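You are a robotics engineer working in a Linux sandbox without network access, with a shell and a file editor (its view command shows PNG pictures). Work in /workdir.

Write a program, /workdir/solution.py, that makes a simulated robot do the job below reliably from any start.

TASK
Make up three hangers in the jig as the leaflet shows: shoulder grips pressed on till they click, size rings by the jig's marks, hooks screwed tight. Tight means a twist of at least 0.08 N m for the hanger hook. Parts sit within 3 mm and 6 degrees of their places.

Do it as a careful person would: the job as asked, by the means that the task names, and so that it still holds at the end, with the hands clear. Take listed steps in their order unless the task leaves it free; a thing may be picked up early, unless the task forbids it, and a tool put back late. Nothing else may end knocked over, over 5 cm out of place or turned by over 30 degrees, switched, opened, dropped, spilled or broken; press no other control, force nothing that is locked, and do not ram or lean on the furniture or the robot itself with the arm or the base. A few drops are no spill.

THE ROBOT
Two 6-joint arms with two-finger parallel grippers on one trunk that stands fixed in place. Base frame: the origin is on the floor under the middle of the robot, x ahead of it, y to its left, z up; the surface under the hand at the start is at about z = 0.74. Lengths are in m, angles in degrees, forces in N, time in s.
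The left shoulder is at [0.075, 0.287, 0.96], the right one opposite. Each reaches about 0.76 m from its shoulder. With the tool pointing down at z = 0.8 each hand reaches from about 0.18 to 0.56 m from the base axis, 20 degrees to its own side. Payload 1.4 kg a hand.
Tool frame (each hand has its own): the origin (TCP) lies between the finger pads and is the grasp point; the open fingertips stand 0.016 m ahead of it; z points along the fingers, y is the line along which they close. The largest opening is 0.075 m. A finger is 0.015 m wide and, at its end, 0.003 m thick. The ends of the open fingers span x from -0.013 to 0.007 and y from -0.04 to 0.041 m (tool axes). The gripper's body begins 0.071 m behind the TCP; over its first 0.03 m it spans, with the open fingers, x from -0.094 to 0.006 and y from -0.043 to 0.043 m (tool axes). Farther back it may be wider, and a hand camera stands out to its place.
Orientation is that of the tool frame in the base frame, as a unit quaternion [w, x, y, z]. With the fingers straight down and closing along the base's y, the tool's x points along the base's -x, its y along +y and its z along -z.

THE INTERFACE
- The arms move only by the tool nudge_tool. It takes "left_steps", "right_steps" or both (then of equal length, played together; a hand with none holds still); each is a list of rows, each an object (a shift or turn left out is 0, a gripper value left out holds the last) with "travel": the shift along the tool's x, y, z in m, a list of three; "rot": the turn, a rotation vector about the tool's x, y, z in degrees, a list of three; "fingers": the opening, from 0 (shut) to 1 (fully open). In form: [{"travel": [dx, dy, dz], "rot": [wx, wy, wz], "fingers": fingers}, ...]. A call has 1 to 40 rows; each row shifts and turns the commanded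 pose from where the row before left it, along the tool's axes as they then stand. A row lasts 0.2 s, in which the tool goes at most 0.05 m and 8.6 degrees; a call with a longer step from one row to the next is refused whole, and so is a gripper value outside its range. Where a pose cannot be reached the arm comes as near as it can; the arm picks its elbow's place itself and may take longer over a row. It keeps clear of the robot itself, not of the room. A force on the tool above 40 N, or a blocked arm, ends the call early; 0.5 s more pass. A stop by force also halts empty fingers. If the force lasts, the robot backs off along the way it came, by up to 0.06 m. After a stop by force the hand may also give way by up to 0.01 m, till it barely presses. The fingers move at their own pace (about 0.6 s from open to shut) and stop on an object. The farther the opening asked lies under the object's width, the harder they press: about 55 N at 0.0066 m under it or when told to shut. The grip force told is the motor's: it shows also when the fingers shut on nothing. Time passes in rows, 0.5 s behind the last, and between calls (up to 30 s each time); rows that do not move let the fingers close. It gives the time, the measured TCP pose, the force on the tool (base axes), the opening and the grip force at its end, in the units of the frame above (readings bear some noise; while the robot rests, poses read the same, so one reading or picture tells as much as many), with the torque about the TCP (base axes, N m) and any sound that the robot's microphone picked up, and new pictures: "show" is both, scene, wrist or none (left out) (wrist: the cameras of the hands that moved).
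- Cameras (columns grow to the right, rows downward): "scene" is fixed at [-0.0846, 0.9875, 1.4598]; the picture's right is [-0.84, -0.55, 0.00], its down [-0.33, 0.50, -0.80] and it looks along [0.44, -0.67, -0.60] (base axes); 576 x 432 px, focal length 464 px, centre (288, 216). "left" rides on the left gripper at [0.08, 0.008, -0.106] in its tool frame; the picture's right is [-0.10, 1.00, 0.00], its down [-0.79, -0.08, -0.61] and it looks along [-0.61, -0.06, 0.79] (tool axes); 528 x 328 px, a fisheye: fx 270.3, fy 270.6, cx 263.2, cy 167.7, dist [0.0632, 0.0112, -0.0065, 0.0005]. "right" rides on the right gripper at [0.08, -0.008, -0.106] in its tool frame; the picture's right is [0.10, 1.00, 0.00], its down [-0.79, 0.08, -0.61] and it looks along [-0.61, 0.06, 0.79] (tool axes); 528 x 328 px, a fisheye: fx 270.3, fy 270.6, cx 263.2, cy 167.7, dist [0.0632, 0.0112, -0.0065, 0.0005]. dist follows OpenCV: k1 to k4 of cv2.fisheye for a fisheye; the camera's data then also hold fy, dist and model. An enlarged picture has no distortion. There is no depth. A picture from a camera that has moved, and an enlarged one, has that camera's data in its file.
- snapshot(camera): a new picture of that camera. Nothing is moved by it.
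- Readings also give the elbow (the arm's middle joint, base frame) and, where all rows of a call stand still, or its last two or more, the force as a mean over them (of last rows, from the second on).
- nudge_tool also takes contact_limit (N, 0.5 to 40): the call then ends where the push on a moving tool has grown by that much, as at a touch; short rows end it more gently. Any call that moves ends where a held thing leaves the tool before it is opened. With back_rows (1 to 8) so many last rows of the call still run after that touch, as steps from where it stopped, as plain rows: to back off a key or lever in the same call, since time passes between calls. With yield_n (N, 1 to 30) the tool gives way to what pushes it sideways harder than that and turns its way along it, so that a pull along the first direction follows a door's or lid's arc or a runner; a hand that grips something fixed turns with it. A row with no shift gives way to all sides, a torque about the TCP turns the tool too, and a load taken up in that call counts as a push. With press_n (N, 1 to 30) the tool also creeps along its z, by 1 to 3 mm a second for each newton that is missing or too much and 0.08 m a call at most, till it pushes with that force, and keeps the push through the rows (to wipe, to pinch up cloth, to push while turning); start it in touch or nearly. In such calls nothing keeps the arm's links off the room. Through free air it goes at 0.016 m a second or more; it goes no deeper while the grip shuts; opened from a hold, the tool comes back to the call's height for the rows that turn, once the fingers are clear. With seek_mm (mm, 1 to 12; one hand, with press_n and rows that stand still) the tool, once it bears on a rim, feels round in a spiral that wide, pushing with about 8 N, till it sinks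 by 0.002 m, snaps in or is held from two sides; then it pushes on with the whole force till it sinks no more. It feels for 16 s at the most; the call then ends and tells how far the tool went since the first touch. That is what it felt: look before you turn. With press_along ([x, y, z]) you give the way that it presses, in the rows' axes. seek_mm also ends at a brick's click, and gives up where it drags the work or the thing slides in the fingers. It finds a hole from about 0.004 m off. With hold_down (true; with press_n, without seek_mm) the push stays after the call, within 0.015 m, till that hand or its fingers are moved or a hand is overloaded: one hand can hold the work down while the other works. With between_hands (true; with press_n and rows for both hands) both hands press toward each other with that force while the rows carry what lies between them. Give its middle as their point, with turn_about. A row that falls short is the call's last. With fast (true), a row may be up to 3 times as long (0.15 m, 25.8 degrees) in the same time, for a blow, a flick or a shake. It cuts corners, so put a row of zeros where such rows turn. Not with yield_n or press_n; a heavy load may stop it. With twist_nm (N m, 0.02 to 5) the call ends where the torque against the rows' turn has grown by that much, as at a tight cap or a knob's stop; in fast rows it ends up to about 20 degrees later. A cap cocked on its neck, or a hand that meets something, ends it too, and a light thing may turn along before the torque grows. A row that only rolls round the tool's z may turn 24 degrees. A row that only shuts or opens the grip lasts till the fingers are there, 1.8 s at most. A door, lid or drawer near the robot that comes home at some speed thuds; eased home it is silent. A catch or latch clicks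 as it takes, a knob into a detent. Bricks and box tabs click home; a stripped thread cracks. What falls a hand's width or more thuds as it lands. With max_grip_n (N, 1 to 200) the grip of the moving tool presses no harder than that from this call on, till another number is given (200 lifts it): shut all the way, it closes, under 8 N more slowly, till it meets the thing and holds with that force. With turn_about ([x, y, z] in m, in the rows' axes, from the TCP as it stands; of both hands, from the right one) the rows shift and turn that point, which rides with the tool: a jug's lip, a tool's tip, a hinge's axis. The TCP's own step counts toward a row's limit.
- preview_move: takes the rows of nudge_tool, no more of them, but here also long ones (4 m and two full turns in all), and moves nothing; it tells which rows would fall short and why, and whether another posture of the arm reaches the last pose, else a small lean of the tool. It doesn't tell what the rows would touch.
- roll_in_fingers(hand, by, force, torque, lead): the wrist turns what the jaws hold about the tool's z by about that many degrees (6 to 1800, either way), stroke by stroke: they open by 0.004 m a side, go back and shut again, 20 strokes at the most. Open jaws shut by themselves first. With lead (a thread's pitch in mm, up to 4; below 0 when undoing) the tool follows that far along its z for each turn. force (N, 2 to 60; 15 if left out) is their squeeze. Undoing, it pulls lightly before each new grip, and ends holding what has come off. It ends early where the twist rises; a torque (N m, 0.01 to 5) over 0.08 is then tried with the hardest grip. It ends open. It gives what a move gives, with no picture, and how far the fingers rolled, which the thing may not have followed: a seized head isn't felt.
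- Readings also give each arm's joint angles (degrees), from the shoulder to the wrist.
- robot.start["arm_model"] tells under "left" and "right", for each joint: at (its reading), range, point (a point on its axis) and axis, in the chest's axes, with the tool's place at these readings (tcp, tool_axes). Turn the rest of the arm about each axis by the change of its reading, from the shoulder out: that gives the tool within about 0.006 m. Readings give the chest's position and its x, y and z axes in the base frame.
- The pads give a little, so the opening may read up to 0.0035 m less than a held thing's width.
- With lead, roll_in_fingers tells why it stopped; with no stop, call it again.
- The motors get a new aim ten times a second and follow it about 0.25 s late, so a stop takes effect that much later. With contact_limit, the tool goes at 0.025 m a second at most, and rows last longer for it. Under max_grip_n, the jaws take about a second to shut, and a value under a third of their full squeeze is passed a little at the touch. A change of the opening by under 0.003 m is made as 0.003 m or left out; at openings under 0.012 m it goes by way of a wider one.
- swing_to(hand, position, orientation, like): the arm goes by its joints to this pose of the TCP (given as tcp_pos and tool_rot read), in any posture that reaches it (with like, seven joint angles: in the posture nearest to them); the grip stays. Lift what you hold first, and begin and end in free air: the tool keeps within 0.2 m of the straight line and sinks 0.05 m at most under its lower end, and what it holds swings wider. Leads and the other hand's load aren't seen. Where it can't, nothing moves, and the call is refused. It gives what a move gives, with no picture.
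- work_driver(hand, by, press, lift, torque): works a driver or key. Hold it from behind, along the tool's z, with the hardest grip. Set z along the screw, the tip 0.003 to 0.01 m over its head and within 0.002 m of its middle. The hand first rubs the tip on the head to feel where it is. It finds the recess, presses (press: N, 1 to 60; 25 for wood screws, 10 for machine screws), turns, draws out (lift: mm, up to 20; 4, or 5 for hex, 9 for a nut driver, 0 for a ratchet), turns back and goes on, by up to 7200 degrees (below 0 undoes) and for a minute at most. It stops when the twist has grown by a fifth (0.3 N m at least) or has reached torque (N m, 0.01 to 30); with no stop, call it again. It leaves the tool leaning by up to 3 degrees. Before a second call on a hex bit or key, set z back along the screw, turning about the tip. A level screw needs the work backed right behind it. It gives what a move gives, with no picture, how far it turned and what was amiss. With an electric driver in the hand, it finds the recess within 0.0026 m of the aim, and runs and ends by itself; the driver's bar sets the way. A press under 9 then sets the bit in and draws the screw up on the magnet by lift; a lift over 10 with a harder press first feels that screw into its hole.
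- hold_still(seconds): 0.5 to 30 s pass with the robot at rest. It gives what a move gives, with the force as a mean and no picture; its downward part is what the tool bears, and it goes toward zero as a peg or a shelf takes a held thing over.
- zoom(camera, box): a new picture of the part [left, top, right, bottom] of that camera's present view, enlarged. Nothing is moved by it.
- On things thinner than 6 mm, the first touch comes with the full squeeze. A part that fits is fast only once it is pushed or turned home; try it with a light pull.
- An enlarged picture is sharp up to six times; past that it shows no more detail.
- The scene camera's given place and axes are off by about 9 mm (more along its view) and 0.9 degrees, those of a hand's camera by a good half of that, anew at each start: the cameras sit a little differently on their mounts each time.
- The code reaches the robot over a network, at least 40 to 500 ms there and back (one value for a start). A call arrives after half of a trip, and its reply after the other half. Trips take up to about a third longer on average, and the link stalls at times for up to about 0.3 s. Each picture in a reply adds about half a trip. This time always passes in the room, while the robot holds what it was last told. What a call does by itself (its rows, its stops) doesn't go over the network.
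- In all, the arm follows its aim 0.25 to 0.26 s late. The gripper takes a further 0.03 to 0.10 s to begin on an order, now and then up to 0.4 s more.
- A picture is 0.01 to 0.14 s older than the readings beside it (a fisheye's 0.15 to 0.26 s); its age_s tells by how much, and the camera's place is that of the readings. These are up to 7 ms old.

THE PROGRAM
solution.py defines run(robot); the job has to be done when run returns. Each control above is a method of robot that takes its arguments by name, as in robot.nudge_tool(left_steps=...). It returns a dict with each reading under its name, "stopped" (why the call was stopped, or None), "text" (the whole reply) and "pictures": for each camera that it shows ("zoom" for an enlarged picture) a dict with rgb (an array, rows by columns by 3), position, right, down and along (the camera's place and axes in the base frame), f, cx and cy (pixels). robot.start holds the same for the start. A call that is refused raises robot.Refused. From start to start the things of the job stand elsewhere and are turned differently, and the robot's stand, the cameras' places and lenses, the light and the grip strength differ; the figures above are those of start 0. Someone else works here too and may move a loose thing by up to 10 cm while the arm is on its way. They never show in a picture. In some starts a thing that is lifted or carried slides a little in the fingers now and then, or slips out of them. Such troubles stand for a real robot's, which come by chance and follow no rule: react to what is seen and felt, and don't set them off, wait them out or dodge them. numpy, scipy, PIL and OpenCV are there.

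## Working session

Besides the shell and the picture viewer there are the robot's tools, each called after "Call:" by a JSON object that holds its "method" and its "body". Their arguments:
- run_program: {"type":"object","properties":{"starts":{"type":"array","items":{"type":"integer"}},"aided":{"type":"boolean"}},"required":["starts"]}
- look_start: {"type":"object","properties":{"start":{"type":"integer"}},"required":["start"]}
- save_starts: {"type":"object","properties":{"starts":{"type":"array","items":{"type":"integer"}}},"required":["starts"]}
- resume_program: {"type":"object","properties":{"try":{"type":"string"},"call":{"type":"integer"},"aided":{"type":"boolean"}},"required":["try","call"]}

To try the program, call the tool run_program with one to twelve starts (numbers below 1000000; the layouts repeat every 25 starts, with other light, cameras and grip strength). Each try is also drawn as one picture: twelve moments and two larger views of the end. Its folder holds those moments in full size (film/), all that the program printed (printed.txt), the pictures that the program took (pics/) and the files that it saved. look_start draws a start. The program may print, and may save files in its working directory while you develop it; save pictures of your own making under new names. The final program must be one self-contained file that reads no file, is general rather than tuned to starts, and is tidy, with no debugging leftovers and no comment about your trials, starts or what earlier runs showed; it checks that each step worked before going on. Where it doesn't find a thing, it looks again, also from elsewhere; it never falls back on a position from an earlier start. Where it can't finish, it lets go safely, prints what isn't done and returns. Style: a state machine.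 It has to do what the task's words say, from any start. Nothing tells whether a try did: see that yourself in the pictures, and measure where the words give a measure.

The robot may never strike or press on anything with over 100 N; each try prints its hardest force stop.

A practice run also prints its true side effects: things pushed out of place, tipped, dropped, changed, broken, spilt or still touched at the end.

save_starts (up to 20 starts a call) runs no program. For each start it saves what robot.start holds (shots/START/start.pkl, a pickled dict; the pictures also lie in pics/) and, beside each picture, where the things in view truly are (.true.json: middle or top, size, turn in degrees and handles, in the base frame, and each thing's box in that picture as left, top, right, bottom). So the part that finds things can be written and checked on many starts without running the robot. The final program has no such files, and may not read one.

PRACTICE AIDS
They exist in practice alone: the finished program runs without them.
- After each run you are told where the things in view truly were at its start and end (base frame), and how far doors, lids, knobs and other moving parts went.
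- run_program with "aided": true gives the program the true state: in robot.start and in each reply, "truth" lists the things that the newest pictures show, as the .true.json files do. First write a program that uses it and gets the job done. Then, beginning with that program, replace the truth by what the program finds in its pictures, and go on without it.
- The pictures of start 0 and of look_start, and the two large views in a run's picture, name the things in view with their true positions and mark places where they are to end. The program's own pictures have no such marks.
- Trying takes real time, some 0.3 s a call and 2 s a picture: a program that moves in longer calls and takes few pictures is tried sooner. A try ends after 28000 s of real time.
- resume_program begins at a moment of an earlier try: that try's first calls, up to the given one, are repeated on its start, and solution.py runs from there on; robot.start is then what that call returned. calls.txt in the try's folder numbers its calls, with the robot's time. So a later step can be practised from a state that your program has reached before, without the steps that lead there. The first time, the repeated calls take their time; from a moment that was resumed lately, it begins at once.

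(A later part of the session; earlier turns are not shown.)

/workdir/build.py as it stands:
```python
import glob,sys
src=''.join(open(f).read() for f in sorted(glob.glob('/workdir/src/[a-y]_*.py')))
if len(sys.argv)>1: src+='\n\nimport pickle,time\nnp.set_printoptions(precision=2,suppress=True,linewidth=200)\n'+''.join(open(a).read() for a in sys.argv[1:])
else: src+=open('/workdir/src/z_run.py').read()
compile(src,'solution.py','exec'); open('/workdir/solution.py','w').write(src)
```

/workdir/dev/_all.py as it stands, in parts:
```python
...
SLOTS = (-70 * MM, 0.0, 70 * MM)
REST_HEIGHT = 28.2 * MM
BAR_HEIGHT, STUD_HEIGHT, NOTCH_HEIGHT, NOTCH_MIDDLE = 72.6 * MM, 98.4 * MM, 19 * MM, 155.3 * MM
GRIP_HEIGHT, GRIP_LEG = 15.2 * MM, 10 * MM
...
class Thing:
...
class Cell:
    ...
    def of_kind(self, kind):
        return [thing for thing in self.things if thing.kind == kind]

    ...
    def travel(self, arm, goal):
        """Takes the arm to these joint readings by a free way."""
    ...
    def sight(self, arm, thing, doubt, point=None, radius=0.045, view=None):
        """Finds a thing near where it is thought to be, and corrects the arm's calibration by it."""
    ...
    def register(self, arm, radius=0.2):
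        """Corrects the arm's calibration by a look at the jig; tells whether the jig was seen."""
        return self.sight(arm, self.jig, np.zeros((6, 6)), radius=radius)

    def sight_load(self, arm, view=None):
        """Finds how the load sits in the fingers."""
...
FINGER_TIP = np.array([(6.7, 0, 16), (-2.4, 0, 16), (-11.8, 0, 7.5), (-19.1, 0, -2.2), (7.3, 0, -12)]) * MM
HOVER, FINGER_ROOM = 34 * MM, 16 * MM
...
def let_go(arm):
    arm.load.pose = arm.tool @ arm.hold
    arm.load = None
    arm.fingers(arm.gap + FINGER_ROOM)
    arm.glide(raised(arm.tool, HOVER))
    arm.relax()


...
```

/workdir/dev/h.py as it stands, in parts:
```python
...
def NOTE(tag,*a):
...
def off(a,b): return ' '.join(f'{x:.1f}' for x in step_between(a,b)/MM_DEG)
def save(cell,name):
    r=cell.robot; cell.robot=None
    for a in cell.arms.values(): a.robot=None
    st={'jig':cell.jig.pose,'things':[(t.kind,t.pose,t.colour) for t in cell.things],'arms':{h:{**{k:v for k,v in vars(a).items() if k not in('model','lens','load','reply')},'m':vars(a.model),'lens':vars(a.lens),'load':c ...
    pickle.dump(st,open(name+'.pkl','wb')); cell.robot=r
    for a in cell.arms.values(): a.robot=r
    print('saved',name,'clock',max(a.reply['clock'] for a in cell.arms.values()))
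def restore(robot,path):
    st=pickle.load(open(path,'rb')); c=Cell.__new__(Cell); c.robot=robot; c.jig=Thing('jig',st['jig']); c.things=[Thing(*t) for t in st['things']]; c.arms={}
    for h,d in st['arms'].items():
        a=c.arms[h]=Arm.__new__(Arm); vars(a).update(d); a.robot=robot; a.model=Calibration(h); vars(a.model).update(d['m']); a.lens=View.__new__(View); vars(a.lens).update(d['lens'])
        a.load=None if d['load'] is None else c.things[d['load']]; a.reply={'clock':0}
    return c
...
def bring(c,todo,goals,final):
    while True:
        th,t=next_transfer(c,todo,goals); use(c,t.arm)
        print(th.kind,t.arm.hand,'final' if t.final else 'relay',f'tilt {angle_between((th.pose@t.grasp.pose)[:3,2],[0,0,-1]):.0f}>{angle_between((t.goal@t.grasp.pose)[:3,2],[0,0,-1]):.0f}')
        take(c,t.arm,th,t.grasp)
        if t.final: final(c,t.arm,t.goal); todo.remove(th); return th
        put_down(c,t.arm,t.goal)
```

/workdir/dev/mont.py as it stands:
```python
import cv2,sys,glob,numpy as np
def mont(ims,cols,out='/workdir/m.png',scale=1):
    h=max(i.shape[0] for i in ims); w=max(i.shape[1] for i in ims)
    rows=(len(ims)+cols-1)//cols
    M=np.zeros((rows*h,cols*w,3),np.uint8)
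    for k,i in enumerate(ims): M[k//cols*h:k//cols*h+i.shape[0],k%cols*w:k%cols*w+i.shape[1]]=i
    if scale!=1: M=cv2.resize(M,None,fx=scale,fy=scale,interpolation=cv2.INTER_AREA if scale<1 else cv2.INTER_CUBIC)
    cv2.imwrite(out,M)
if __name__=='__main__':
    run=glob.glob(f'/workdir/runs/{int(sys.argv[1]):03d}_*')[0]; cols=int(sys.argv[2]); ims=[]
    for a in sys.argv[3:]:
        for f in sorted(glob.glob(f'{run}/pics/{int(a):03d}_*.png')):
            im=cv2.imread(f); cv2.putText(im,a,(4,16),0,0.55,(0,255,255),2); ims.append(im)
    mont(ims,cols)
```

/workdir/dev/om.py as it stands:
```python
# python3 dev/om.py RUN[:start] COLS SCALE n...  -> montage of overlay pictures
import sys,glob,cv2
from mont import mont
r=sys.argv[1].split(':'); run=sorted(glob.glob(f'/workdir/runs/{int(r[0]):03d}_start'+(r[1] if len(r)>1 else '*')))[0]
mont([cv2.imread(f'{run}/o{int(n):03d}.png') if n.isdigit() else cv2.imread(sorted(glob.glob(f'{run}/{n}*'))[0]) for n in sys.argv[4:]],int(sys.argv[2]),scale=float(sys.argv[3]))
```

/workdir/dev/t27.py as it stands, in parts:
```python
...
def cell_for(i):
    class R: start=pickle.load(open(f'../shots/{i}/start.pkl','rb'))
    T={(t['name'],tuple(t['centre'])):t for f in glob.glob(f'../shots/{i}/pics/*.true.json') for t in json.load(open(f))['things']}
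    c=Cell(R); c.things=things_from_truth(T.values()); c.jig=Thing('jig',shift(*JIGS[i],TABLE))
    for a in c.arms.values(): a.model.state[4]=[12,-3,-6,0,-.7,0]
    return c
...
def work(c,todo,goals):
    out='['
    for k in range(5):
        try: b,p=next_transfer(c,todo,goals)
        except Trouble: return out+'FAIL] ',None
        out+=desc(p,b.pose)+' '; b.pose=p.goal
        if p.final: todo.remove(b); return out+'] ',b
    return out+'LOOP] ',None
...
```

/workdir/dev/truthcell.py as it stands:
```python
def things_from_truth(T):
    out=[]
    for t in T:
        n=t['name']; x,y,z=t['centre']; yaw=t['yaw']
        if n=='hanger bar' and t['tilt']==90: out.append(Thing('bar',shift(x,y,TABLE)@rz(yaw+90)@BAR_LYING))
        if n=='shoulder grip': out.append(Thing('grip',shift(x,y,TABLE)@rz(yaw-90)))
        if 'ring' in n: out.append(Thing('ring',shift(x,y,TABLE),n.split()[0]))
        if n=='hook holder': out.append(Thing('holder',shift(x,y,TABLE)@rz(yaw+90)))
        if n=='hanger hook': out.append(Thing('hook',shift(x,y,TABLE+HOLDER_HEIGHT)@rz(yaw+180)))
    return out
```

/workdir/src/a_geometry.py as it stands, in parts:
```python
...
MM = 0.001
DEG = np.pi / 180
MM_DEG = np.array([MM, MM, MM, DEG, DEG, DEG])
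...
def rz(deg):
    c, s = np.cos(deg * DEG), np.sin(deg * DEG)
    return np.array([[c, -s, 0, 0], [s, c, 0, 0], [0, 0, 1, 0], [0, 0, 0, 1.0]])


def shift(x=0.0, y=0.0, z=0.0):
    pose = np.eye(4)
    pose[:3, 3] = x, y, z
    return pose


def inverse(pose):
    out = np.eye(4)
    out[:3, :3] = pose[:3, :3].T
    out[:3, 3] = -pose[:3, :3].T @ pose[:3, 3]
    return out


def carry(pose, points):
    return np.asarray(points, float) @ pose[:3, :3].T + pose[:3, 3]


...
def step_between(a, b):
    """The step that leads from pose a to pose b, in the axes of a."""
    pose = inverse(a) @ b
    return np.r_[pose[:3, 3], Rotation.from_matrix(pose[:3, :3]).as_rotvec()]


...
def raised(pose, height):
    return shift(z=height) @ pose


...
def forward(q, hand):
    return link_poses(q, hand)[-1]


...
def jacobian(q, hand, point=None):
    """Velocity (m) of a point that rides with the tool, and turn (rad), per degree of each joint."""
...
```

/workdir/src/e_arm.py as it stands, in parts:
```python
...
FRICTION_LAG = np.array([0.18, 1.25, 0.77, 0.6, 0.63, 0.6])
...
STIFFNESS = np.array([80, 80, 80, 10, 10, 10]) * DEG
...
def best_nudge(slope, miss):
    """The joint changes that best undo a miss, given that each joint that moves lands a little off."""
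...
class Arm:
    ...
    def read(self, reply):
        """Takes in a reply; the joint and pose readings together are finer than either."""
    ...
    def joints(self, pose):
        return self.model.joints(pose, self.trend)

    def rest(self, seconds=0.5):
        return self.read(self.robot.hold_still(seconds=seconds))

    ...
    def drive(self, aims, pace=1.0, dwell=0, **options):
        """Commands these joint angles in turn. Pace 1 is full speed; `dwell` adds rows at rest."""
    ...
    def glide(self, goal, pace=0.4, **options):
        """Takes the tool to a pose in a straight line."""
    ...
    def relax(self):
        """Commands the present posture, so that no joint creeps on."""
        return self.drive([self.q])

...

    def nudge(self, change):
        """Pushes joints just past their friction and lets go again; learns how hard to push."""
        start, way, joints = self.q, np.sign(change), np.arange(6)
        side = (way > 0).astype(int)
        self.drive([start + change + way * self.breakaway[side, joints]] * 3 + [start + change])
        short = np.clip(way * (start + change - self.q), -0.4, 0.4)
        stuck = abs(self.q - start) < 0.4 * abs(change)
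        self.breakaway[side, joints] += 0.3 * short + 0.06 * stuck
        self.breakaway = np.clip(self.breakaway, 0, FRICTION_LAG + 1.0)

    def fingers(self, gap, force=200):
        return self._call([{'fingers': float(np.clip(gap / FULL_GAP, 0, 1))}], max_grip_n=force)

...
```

```bash
cd /workdir && cat >> dev/h.py <<'E'
class Counting:
    def __init__(s,robot,n=0): s.r,s.n,s.start,s.Refused=robot,n,robot.start,robot.Refused
    def __getattr__(s,name):
        def call(**k): out=getattr(s.r,name)(**k); s.n+=1; return out
        return call
E
sed -i "s/print('saved',name,'clock',max(a.reply\['clock'\] for a in cell.arms.values()))/print('saved',name,'call',r.n)/" dev/h.py
cat > dev/x2.py <<'E'
def run(robot):
    c=restore(Counting(robot,29),'/workdir/runs/009_start0/cal.pkl'); todo=c.of_kind('bar')
    for slot in SLOTS[::-1]: bring(c,todo,[c.jig.pose@shift(slot,0,REST_HEIGHT)@rz(a) for a in(0,180)],slot_bar)
    save(c,'bars')
E
python3 build.py dev/h.py dev/x2.py
```

```text
(no output)
```

Call:
{"method": "resume_program", "body": {"try": "009_start0", "call": 29}}

```text
start 0: the program ran to its end; ended at 419 s after 220 calls; force stops 0; side effects: none; picture: runs/010_start0/film.png
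truly, at the start (base frame, m): hanger bar middle [0.416, 0.489, 0.746], turned -177.0 degrees; red size ring middle [0.272, -0.26, 0.747], turned -74.0 degrees; hanger bar middle [0.413, 0.645, 0.746], turned 174.0 degrees; green size ring middle [0.3, -0.168, 0.747], turned 92.0 degrees; hanger bar middle [0.411, -0.052, 0.746], turned 3.0 degrees; yellow size ring middle [0.319, -0.21, 0.747], turned -114.0 degrees; hanger hook middle [0.57, -0.222, 0.794], turned -92.0 degrees; shoulder grip middle [0.246, 0.37, 0.748], turned -170.0 degrees; shoulder grip middle [0.263, 0.311, 0.748], turned 101.0 degrees; hanger hook middle [0.5, -0.22, 0.794], turned -92.0 degrees; shoulder grip middle [0.285, 0.253, 0.748], turned -109.0 degrees; shoulder grip middle [0.246, 0.145, 0.748], turned -146.0 degrees; hanger hook middle [0.43, -0.218, 0.794], turned -92.0 degrees; shoulder grip middle [0.312, 0.183, 0.748], turned 148.0 degrees; shoulder grip middle [0.256, 0.071, 0.748], turned -119.0 degrees; hook holder middle [0.5, -0.22, 0.751], turned -92.0 degrees
truly, at the end (base frame, m): hanger bar middle [0.515, 0.219, 0.819], turned 90.0 degrees; red size ring middle [0.272, -0.26, 0.747], turned -74.0 degrees; hanger bar middle [0.445, 0.22, 0.819], turned 90.0 degrees; green size ring middle [0.3, -0.168, 0.747], turned 92.0 degrees; hanger bar middle [0.375, 0.219, 0.819], turned 90.0 degrees; yellow size ring middle [0.319, -0.21, 0.747], turned -114.0 degrees; hanger hook middle [0.57, -0.222, 0.794], turned -92.0 degrees; shoulder grip middle [0.246, 0.37, 0.748], turned -170.0 degrees; shoulder grip middle [0.263, 0.311, 0.748], turned 101.0 degrees; hanger hook middle [0.5, -0.22, 0.794], turned -92.0 degrees; shoulder grip middle [0.285, 0.253, 0.748],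 turned -109.0 degrees; shoulder grip middle [0.246, 0.145, 0.748], turned -146.0 degrees; hanger hook middle [0.43, -0.218, 0.794], turned -92.0 degrees; shoulder grip middle [0.312, 0.183, 0.748], turned 148.0 degrees; shoulder grip middle [0.256, 0.071, 0.748], turned -119.0 degrees; hanger leaflet middle [0.728, 0.227, 0.873], turned -88.0 degrees
bar left final tilt 26>64
1 sight bar 0.96/291 0.2 3.0 -1.0 -0.8 -0.4 0.4
2 sight bar 0.92/245 -0.1 -0.1 0.3 -0.3 -0.0 0.0
 gap 3.5 3 load bar 0.94/276 2.5 -0.9 1.2 -2.8 -0.8 0.7
4 sight jig 0.89/299 0.1 -0.2 0.3 0.1 0.0 0.2
5 load bar 0.91/214 4.3 -0.7 0.4 0.4 -3.1 0.3
  settled True 0.3 0.1 32.5 -0.1 0.6 0.1 None
  down True -2.8 0.8 4.1 0.1 1.0 0.1 None
6 sight bar 0.86/286 4.4 -1.7 -0.1 -0.6 -0.4 -2.5
bar left relay tilt 15>15
7 sight bar 0.89/290 -1.3 4.0 -0.4 1.3 0.5 -0.2
8 sight bar 0.84/218 0.4 1.7 -0.5 0.7 -0.3 -0.2
 gap 3.2 9 load bar 0.81/162 -2.8 0.5 -1.5 -0.4 -1.1 -1.4
10 load bar 0.93/157 0.6 -1.8 3.8 -0.6 -2.1 -0.4
11 sight bar 0.94/309 -0.2 1.7 -1.3 0.0 -0.5 2.0
bar left final tilt 32>58
12 sight bar 0.95/320 2.8 -0.9 1.4 1.2 0.5 -0.3
13 sight bar 0.95/326 0.4 -0.1 0.3 0.3 0.1 -0.0
 gap 3.5 14 load bar 0.94/318 2.5 0.5 -1.3 1.2 0.0 0.4
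15 sight jig 0.82/486 -0.0 1.3 0.2 0.1 0.0 0.1
16 load bar 0.90/303 0.4 -0.7 0.1 0.1 0.9 0.7
  settled True -0.6 -0.2 33.7 -0.2 0.5 0.3 None
  down True -3.6 1.1 2.6 -0.2 0.8 -0.1 None
17 sight bar 0.90/294 -0.8 -0.8 0.0 0.1 1.2 -0.4
bar left relay tilt 15>15
18 sight bar 0.88/299 4.0 -5.9 -3.3 -0.8 0.3 0.0
19 sight bar 0.79/181 0.5 -0.6 -0.8 -0.5 -0.5 -0.0
 gap 3.2 20 load bar 0.77/166 -0.2 -4.4 -2.9 0.4 1.5 -0.8
21 load bar 0.92/160 2.1 -2.5 5.5 -0.7 -2.1 -0.7
22 sight bar 0.94/306 0.1 1.3 -1.1 -0.2 -0.4 1.4
bar left final tilt 32>58
23 sight bar 0.96/319 2.9 -1.0 0.6 0.9 0.2 -0.3
24 sight bar 0.94/325 0.6 -0.1 -0.1 0.3 -0.0 -0.1
 gap 3.5 25 load bar 0.97/360 -0.8 0.1 -1.7 1.8 1.1 0.4
26 sight jig 0.81/625 0.2 1.6 -0.6 0.0 0.1 0.2
27 load bar 0.88/358 10.2 -0.2 -0.3 0.3 -6.0 0.1
  settled True 0.6 -0.3 32.2 -0.0 -0.2 0.3 None
  down True -5.3 -0.2 2.9 -0.3 0.9 -0.2 None
28 sight bar 0.90/304 4.1 -1.1 -1.9 -0.0 -1.8 -0.0
saved bars call 249
```

```bash
cd /workdir && rm -f m.png && python3 dev/om.py 10 3 1 1 3 4 5 6 28
```

```text
(no output)
```

View /workdir/m.png

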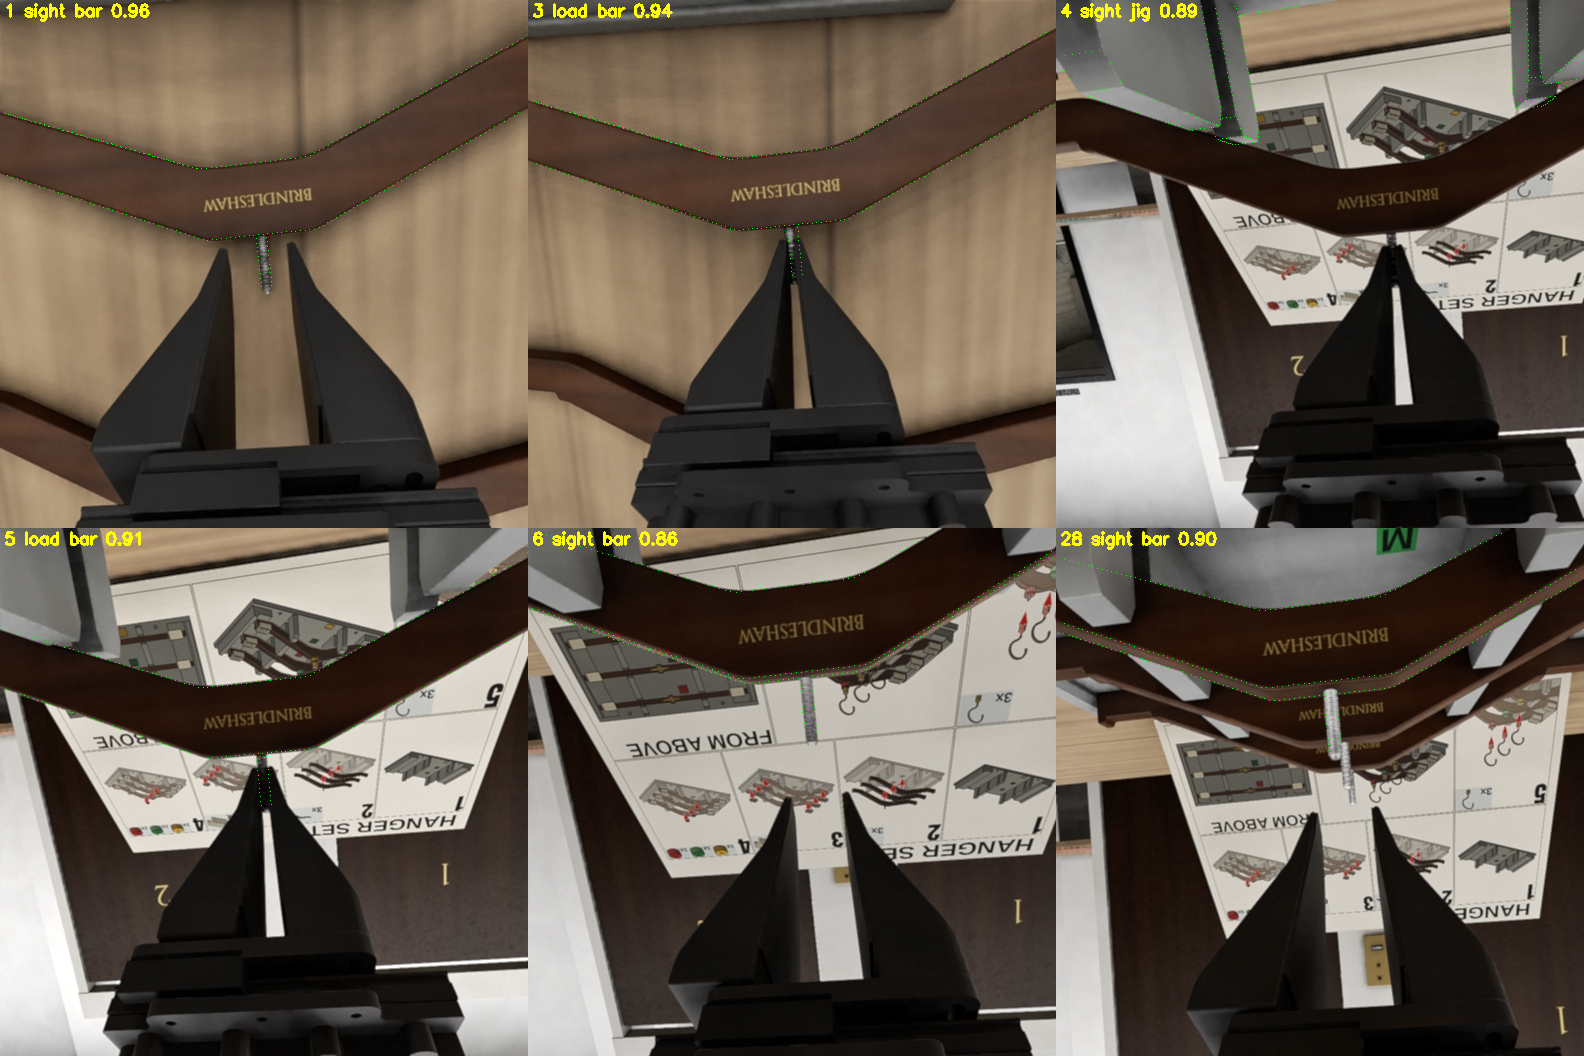

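```bash
cd /workdir && python3 - <<'E'
s=open('src/e_arm.py').read()
s=s.replace('''    def nudge(self, change):''','''    def landing(self, point, height):
        """The readings at which the shoulder alone brings a point that rides with the tool to this height."""
        q = self.q.copy()
        for _ in range(3):
            rate = jacobian(q, self.hand, carry(forward(q, self.hand), point))[2, 1]
            q[1] += (height - carry(self.model.tool(q, self.trend), point)[2]) / rate
        return q

    def line_up(self, goal, tolerance, point, tries=16):
        """Nudges the other joints till the shoulder alone would lower the tool onto the goal pose."""
        target, scale = carry(goal, point), (MM_DEG * tolerance)[:, None]
        for attempt in range(tries + 1):
            q = self.landing(point, target[2])
            tool = self.model.tool(q, self.trend)
            miss = np.r_[target - carry(tool, point), tool[:3, :3] @ step_between(tool, goal)[3:]] / scale[:, 0]
            if abs(miss).max() <= 1 or attempt == tries:
                NOTE('lined', attempt, miss * tolerance)
                return abs(miss).max() <= 1
            slope = jacobian(q, self.hand, carry(forward(q, self.hand), point))
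            self.nudge(best_nudge((slope - np.outer(slope[:, 1], slope[2] / slope[2, 1])) / scale, miss))

    def lower(self, point, height):
        """Lowers a point that rides with the tool to this height by the shoulder alone."""
        aim = self.landing(point, height) + FRICTION_LAG * [0, 1, 0, 0, 0, 0]
        return self.drive([aim], 0.06, dwell=2)

    def pushing(self, q, force, point):
        """The command that makes a blocked point of the tool push with this force."""
        torques = jacobian(q, self.hand, carry(forward(q, self.hand), point))[:3].T @ force / DEG
        return q + torques / STIFFNESS + FRICTION_LAG * np.clip(torques / STIFFNESS / FRICTION_LAG, -1, 1)

    def nudge(self, change):''')
open('src/e_arm.py','w').write(s)
E
cat > dev/x3.py <<'E'
def snap_test(cell,arm,goal):
    grip=arm.load; touch=raised(goal,GRIP_LEG)
    cell.travel(arm,arm.joints(raised(touch@inverse(arm.hold),22*MM))); arm.relax()
    cell.register(arm); cell.sight_load(arm)
    arm.glide(raised(touch@inverse(arm.hold),8*MM)); arm.relax(); cell.register(arm)
    P=arm.hold[:3,3]
    arm.line_up(touch@inverse(arm.hold),np.array([.4,.4,1,1.2,1.2,1.]),P)
    arm.lower(P,touch[2,3]-6*MM); print('lowered',off(goal,arm.tool@arm.hold),arm.force); arm.relax()
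    cell.sight_load(arm); print('seen',off(goal,grip.pose))
    let_go(arm); grip.pose=raised(goal,4*MM)
    cell.sight(arm,grip,np.diag((np.array([1,1,3,3,3,2])*MM_DEG)**2)); print('released',off(goal,grip.pose))
    arm.fingers(0); arm.rest()
    tool=arm.tool; tip=FINGER_TIP[carry(tool,FINGER_TIP)[:,2].argmin()]; top=carry(goal,[0,0,GRIP_HEIGHT+.005])
    press=shift(*(top-carry(tool,tip)))@tool
    arm.glide(raised(press,8*MM)); arm.line_up(press,np.array([.7,1,1,3,3,3.]),tip); arm.lower(tip,top[2]-3*MM)
    q=arm.q.copy(); f0=arm.force
    for F in range(2,31,2):
        r=arm.drive([arm.pushing(arm.q,[0,0,-F],tip)],0.5,dwell=2)
        print(F,(carry(inverse(goal)@arm.tool,tip)/MM).round(1),arm.force-f0,r['stopped'],round(np.linalg.norm(forward(arm.aim,arm.hand)[:3,3]-forward(arm.q,arm.hand)[:3,3])/MM),{k:v for k,v in r.items() if 'sound' in k or 'hear' in k})
        if 'click' in r['text'].lower(): print(r['text'][:300]); break
        if r['stopped']: break
    arm.relax(); arm.glide(raised(arm.tool,HOVER)); arm.fingers(.05); arm.relax(); grip.pose=goal
    cell.sight(arm,grip,np.diag((np.array([1,1,3,3,3,2])*MM_DEG)**2)); print('pressed',off(goal,grip.pose))
def run(robot):
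    c=restore(Counting(robot,249),'/workdir/runs/010_start0/bars.pkl'); todo=c.of_kind('grip')
    for b in c.of_kind('bar'): b.pose=c.jig.pose@shift(round((b.pose[0,3]-c.jig.pose[0,3])/.07)*.07,0,REST_HEIGHT)
    for slot,side in((SLOTS[2],1),(SLOTS[0],1)):
        bring(c,todo,[c.jig.pose@shift(slot,side*NOTCH_MIDDLE,REST_HEIGHT+NOTCH_HEIGHT-GRIP_LEG)@rz(a) for a in(0,180)],snap_test)
    save(c,'grips')
E
python3 build.py dev/h.py dev/x3.py
```

```text
(no output)
```

Call:
{"method": "resume_program", "body": {"try": "010_start0", "call": 249}}

```text
start 0: the program crashed; ended at 417 s after 0 calls; force stops 0; side effects: none; picture: runs/011_start0/film.png
truly, at the start (base frame, m): hanger bar middle [0.416, 0.489, 0.746], turned -177.0 degrees; red size ring middle [0.272, -0.26, 0.747], turned -74.0 degrees; hanger bar middle [0.413, 0.645, 0.746], turned 174.0 degrees; green size ring middle [0.3, -0.168, 0.747], turned 92.0 degrees; hanger bar middle [0.411, -0.052, 0.746], turned 3.0 degrees; yellow size ring middle [0.319, -0.21, 0.747], turned -114.0 degrees; hanger hook middle [0.57, -0.222, 0.794], turned -92.0 degrees; shoulder grip middle [0.246, 0.37, 0.748], turned -170.0 degrees; shoulder grip middle [0.263, 0.311, 0.748], turned 101.0 degrees; hanger hook middle [0.5, -0.22, 0.794], turned -92.0 degrees; shoulder grip middle [0.285, 0.253, 0.748], turned -109.0 degrees; shoulder grip middle [0.246, 0.145, 0.748], turned -146.0 degrees; hanger hook middle [0.43, -0.218, 0.794], turned -92.0 degrees; shoulder grip middle [0.312, 0.183, 0.748], turned 148.0 degrees; shoulder grip middle [0.256, 0.071, 0.748], turned -119.0 degrees; hook holder middle [0.5, -0.22, 0.751], turned -92.0 degrees
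truly, at the end (base frame, m): hanger bar middle [0.515, 0.219, 0.82], turned 90.0 degrees; red size ring middle [0.272, -0.26, 0.747], turned -74.0 degrees; hanger bar middle [0.445, 0.219, 0.82], turned 90.0 degrees; green size ring middle [0.3, -0.168, 0.747], turned 92.0 degrees; hanger bar middle [0.375, 0.225, 0.824], turned 90.0 degrees; yellow size ring middle [0.319, -0.21, 0.747], turned -114.0 degrees; hanger hook middle [0.57, -0.222, 0.794], turned -92.0 degrees; shoulder grip middle [0.246, 0.37, 0.748], turned -170.0 degrees; shoulder grip middle [0.263, 0.311, 0.748], turned 101.0 degrees; hanger hook middle [0.5, -0.22, 0.794], turned -92.0 degrees; shoulder grip middle [0.285, 0.253, 0.748], turned -109.0 degrees; shoulder grip middle [0.246, 0.145, 0.748], turned -146.0 degrees; hanger hook middle [0.43, -0.218, 0.794], turned -92.0 degrees; shoulder grip middle [0.312, 0.183, 0.748], turned 148.0 degrees; shoulder grip middle [0.256, 0.071, 0.748], turned -119.0 degrees; hanger leaflet middle [0.728, 0.227, 0.873], turned -88.0 degrees
Traceback (most recent call last):
  File "solution.py", line 1422, in run
    bring(c,todo,[c.jig.pose@shift(slot,side*NOTCH_MIDDLE,REST_HEIGHT+NOTCH_HEIGHT-GRIP_LEG)@rz(a) for a in(0,180)],snap_test)
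    ~~~~~^^^^^^^^^^^^^^^^^^^^^^^^^^^^^^^^^^^^^^^^^^^^^^^^^^^^^^^^^^^^^^^^^^^^^^^^^^^^^^^^^^^^^^^^^^^^^^^^^^^^^^^^^^^^^^^^^^^^^
  File "solution.py", line 1385, in bring
    th,t=next_transfer(c,todo,goals); use(c,t.arm)
         ~~~~~~~~~~~~~^^^^^^^^^^^^^^
  File "solution.py", line 1258, in next_transfer
    raise Trouble('no arm can bring the part to its place')
<run_path>.Trouble: no arm can bring the part to its place
```

```bash
cd /workdir && python3 - <<'E'
s=open('dev/x3.py').read()
s=s.replace("grip=arm.load; touch=raised(goal,GRIP_LEG)","grip=arm.load; goal=raised(goal,-13*MM); touch=raised(goal,GRIP_LEG)").replace("NOTCH_HEIGHT-GRIP_LEG)@rz","NOTCH_HEIGHT+3*MM)@rz").replace("(SLOTS[0],1)","(SLOTS[1],-1)")
open('dev/x3.py','w').write(s)
E
python3 build.py dev/h.py dev/x3.py; cat > dev/t30.py <<'E'
from t27 import *
for i in map(int,sys.argv[1:]):
    c=cell_for(i); out=f'{i}:'; t0=time.time(); bars=c.of_kind('bar')
    c.things=[t for t in c.things if t.kind!='bar']+[Thing('bar',c.jig.pose@shift(s,0,REST_HEIGHT)) for s in SLOTS]
    todo=c.of_kind('grip')
    for slot,side in list(itertools.product(SLOTS[::-1],(-1,1)))[:len(todo)]:
        o,b=work(c,todo,[c.jig.pose@shift(slot,side*NOTCH_MIDDLE,REST_HEIGHT+NOTCH_HEIGHT+3*MM)@rz(a) for a in(0,180)]); out+=o
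        if b: b.pose=raised(b.pose,-13*MM)
    todo=c.of_kind('ring'); out+='\n   rings'
    for slot,col in zip(SLOTS[::-1],('red','green','yellow')):
        todo=[r for r in c.of_kind('ring') if r.colour==col]
        if not todo: continue
        o,b=work(c,todo,[c.jig.pose@shift(slot,0,REST_HEIGHT+STUD_HEIGHT-6*MM)@rz(a) for a in range(0,360,20)]); out+=o
        if b: b.pose=raised(b.pose,-20*MM)
    print(out,round(time.time()-t0,1),flush=True)
E
cd dev; (OMP_NUM_THREADS=1 timeout 550 python3 t30.py 0 1 2 3 4 5 > o1.txt 2>&1 &) ; OMP_NUM_THREADS=1 timeout 550 python3 t30.py 6 7 8 9 10 11; sleep 15; cat o1.txt
```

```text
6:[l28>28(0.0,0.0) ] [l16>16(0.0,0.0) ] [l16>16(0.0,0.0) ] [l10>10(0.0,0.0) ] [l10>10(0.0,0.0) ] [l4>4(0.0,0.0) ] 
   rings[r0>0(0.0,0.0) l27>27(0.0,0.0) ] [l18>18(0.0,0.0) ] [l27>27(0.0,0.0) ]  12.2
7:[l10>10(0.0,0.0) ] [l16>16(0.0,0.0) ] [l4>4(0.0,0.0) ] [l10>10(0.1,0.0) ] [l4>4(0.0,0.0) ] [FAIL] 
   rings[l18>18(0.0,0.0) ] [l9>9(0.0,0.0) ] [l9>9(0.0,0.0) ]  2.7
8:[l10>10(0.0,0.0) ] [l10>10(0.1,0.0) ] [l8>8(0.0,0.3) ] [FAIL] [FAIL] [FAIL] 
   rings[l27>27(0.0,0.0) ] [l9>9(0.0,0.0) ] [l45>45(0.0,0.1) ]  19.1
9:[l46>46(0.0,0.2) ] [l34>34(0.0,0.0) ] [l34>34(0.0,0.0) ] [l16>16(0.0,0.0) ] [l22>22(0.0,0.0) ] [l46>46(0.0,0.0) l10>10(0.0,0.0) ] 
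   rings[l36>36(0.0,0.0) ] [r0>0(0.0,0.0) l27>27(0.0,0.0) ] [r45>45(0.0,0.0) ]  20.3
10:[l28>28(0.0,0.0) ] [l16>16(0.0,0.0) ] [l16>16(0.0,0.0) ] [l10>10(0.0,0.0) ] [l10>10(0.0,0.0) ] [l4>4(0.0,0.0) ] 
   rings[l27>27(0.0,0.0) ] [r0>0(0.0,0.0) l18>18(0.0,0.0) ] [l36>36(0.0,0.0) ]  10.1
11:[l28>28(0.0,0.0) ] [l16>16(0.0,0.0) ] [l16>16(0.0,0.0) ] [l10>10(0.0,0.0) ] [l10>10(0.0,0.0) ] [l4>4(0.0,0.0) ] 
   rings[l27>27(0.0,0.0) ] [l27>27(0.0,0.0) ] [l36>36(0.0,0.0) ]  0.5
0:[l16>16(0.2,0.0) ] [l4>4(0.1,0.1) ] [r22>22(0.0,0.0) ] [l8>8(0.0,0.2) ] [FAIL] [FAIL] 
   rings[l36>36(0.0,0.0) ] [l18>18(0.0,0.0) ] [l27>27(0.0,0.0) ]  8.4
1:[r40>40(0.0,0.0) ] [l34>34(0.0,0.0) ] [r28>28(0.0,0.0) ] [l22>22(0.0,0.0) ] [l40>40(0.2,0.0) ] [l10>10(0.0,0.0) ] 
   rings[r0>0(0.0,0.0) l45>45(0.0,0.0) ] [r45>45(0.1,0.0) ] [r36>36(0.0,0.0) ]  10.2
2:[l16>16(0.0,0.0) ] [l22>22(0.0,0.0) ] [l10>10(0.0,0.0) ] [l10>10(0.0,0.0) ] [l4>4(0.0,0.0) ] [l4>4(0.0,0.0) ] 
   rings[l36>36(0.1,0.0) ] [l18>18(0.0,0.0) ] [l9>9(0.0,0.0) ]  0.7
3:[l16>16(0.0,0.0) ] [l10>10(0.1,0.0) ] [l4>4(0.1,0.0) ] [l8>8(0.0,0.2) ] [l14>14(0.0,0.3) ] [l20>20(0.0,0.3) ] 
   rings[l27>27(0.0,0.0) ] [l36>36(0.0,0.0) ] [r36>36(0.1,0.0) ]  1.8
4:[l16>16(0.0,0.0) ] [l10>10(0.0,0.0) ] [l2>2(0.0,0.4) ] [l8>8(0.0,0.2) ] [l14>14(0.0,0.4) ] [FAIL] 
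   rings[l18>18(0.0,0.0) ] [l36>36(0.0,0.0) ] [l27>27(0.0,0.0) ]  3.8
5:[l40>40(0.1,0.0) ] [l22>22(0.0,0.0) ] [l22>22(0.0,0.0) ] [l16>16(0.0,0.0) ] [l10>10(0.0,0.0) ] [l22>22(0.0,0.0) ] 
   rings[l36>36(0.0,0.0) ] [l45>45(0.0,0.0) ] [l27>27(0.0,0.0) ]  0.8
```

Call:
{"method": "resume_program", "body": {"try": "010_start0", "call": 249}}

```text
start 0: the program ran to its end; ended at 633 s after 137 calls; force stops 0; side effects: none; picture: runs/012_start0/film.png
truly, at the start (base frame, m): hanger bar middle [0.416, 0.489, 0.746], turned -177.0 degrees; red size ring middle [0.272, -0.26, 0.747], turned -74.0 degrees; hanger bar middle [0.413, 0.645, 0.746], turned 174.0 degrees; green size ring middle [0.3, -0.168, 0.747], turned 92.0 degrees; hanger bar middle [0.411, -0.052, 0.746], turned 3.0 degrees; yellow size ring middle [0.319, -0.21, 0.747], turned -114.0 degrees; hanger hook middle [0.57, -0.222, 0.794], turned -92.0 degrees; shoulder grip middle [0.246, 0.37, 0.748], turned -170.0 degrees; shoulder grip middle [0.263, 0.311, 0.748], turned 101.0 degrees; hanger hook middle [0.5, -0.22, 0.794], turned -92.0 degrees; shoulder grip middle [0.285, 0.253, 0.748], turned -109.0 degrees; shoulder grip middle [0.246, 0.145, 0.748], turned -146.0 degrees; hanger hook middle [0.43, -0.218, 0.794], turned -92.0 degrees; shoulder grip middle [0.312, 0.183, 0.748], turned 148.0 degrees; shoulder grip middle [0.256, 0.071, 0.748], turned -119.0 degrees; hook holder middle [0.5, -0.22, 0.751], turned -92.0 degrees
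truly, at the end (base frame, m): hanger bar middle [0.515, 0.219, 0.819], turned 90.0 degrees; red size ring middle [0.272, -0.26, 0.747], turned -74.0 degrees; hanger bar middle [0.445, 0.221, 0.819], turned 90.0 degrees; green size ring middle [0.3, -0.168, 0.747], turned 92.0 degrees; hanger bar middle [0.375, 0.225, 0.824], turned 90.0 degrees; yellow size ring middle [0.319, -0.21, 0.747], turned -114.0 degrees; hanger hook middle [0.57, -0.222, 0.794], turned -92.0 degrees; shoulder grip middle [0.246, 0.37, 0.748], turned -170.0 degrees; shoulder grip middle [0.263, 0.311, 0.748], turned 101.0 degrees; hanger hook middle [0.5, -0.22, 0.794], turned -92.0 degrees; shoulder grip middle [0.285, 0.253, 0.748], turned -109.0 degrees; shoulder grip middle [0.446, 0.065, 0.789], turned 90.0 degrees; hanger hook middle [0.43, -0.218, 0.794], turned -92.0 degrees; shoulder grip middle [0.515, 0.375, 0.789], turned -90.0 degrees; shoulder grip middle [0.256, 0.071, 0.748], turned -119.0 degrees; hook holder middle [0.5, -0.22, 0.751], turned -92.0 degrees
.2 -0.9 0.1
released 0.0 0.4 6.2 -0.2 0.9 0.1
lined 2 [-0.33 -0.03 -0.    0.83 -0.22 -0.27]
2 [-1.  -0.  20.6] [1.1 0.7 1.3] None 13 {}
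4 [-1.1 -0.1 19.6] [0.9 0.4 4.1] None 25 {}
6 [-1.1 -0.1 18.9] [3.  1.  6.3] None 33 {}
8 [-1.2 -0.1 18.5] [6.5 1.1 9.1] None 40 {}
10 [-1.1 -0.  17.9] [ 5.3  1.3 11.5] None 46 {}
12 [-1.4 -0.2 16.4] [ 7.9  1.3 15.9] None 52 {'heard': 'snap'}
14 [-1.  -0.3 15.8] [ 4.5  0.6 15.8] None 60 {}
16 [-1.1 -0.4 15.4] [ 3.7  0.4 18.4] None 67 {}
18 [-1.  -0.4 15. ] [ 6.5  0.4 20. ] None 73 {}
20 [-0.9 -0.5 14.5] [ 3.5  0.8 22.1] None 80 {}
22 [-0.8 -0.3 13.8] [ 6.   1.3 23.5] None 86 {}
24 [ 0.5 -0.7 12.3] [ 5.9  1.1 25.9] None 92 {}
26 [ 1.6 -0.5 10.2] [ 5.1  0.5 27.3] None 97 {}
28 [ 2.2 -0.3  7. ] [ 7.6  1.6 28.6] None 102 {}
30 [-0.3 -0.6 18.4] [ 4.9 -0.4  3.2] stopped in row 3 (left hand): the arm was blocked (hand on something outside); the commanded pose is now the measured one 0 {}
9 sight grip 0.90/283 0.1 0.5 5.0 0.2 -1.0 0.2
pressed -0.1 -0.3 4.8 -0.2 1.0 0.2
grip right final tilt 34>34
10 sight grip 0.89/242 1.4 0.5 -1.3 1.4 1.2 0.0
11 sight grip 0.85/241 -0.7 0.6 0.2 0.6 0.7 1.0
 gap 30.7 12 load grip 0.94/207 0.3 -0.6 0.0 -0.1 -0.4 -0.3
13 sight jig 0.87/626 1.3 -1.2 1.2 0.2 -0.2 -0.1
14 load grip 0.92/207 0.3 0.1 0.0 0.2 -0.5 0.6
15 sight jig 0.89/465 -0.0 0.2 0.4 0.1 -0.0 0.0
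lined 8 [ 0.38  0.11 -0.    0.26 -0.85 -0.05]
lowered -0.8 -1.1 5.9 -0.5 1.1 0.0 [-2.7 -2.6  0.7]
16 load grip 0.93/206 -0.2 0.0 0.1 0.1 -0.1 0.1
seen -0.4 -1.2 6.7 -0.3 0.9 0.1
17 sight grip 0.95/247 -0.2 -0.2 0.0 -0.0 -1.6 0.0
released -0.1 -0.1 4.1 0.0 -1.6 0.0
lined 2 [-0.65  0.59 -0.   -0.01 -0.48 -0.01]
2 [ 0.1 -0.8 18.6] [0.9 2.3 0.8] None 24 {}
4 [-0.2 -0.6 17.6] [3.2 4.6 4.4] None 43 {}
6 [-1.1 -0.4 16.9] [0.9 2.5 7.4] None 56 {}
8 [-1.5 -0.2 15.9] [3.1 3.7 8.8] None 68 {}
10 [-2.4 -0.4 15.2] [ 2.7  3.8 11.1] None 80 {}
12 [-3.2 -0.8 14.2] [ 1.   2.1 14. ] None 92 {}
14 [-3.8 -1.3 12.6] [ 2.1  2.3 15.9] None 103 {'heard': 'snap'}
16 [-4.1 -1.2 12. ] [ 1.3  2.5 17.6] None 115 {}
18 [-4.6 -1.6 11. ] [ 1.4  3.1 19.9] None 125 {}
20 [-6.2 -2.9  8.7] [ 2.5  3.4 21.3] None 134 {}
22 [-6.7 -3.1  7.1] [ 1.4  3.  22.9] None 145 {}
24 [-7.6 -4.1  3. ] [ 0.7  3.  23.9] None 153 {}
26 [-1.1  0.1 16.3] [2.4 2.7 5.2] stopped in row 3 (right hand): the arm was blocked (hand on something outside); the commanded pose is now the measured one 0 {}
18 sight grip 0.95/245 -0.5 0.1 2.5 -0.1 -1.8 -0.0
pressed -0.4 0.0 2.4 -0.1 -1.9 -0.0
saved grips call 386
```

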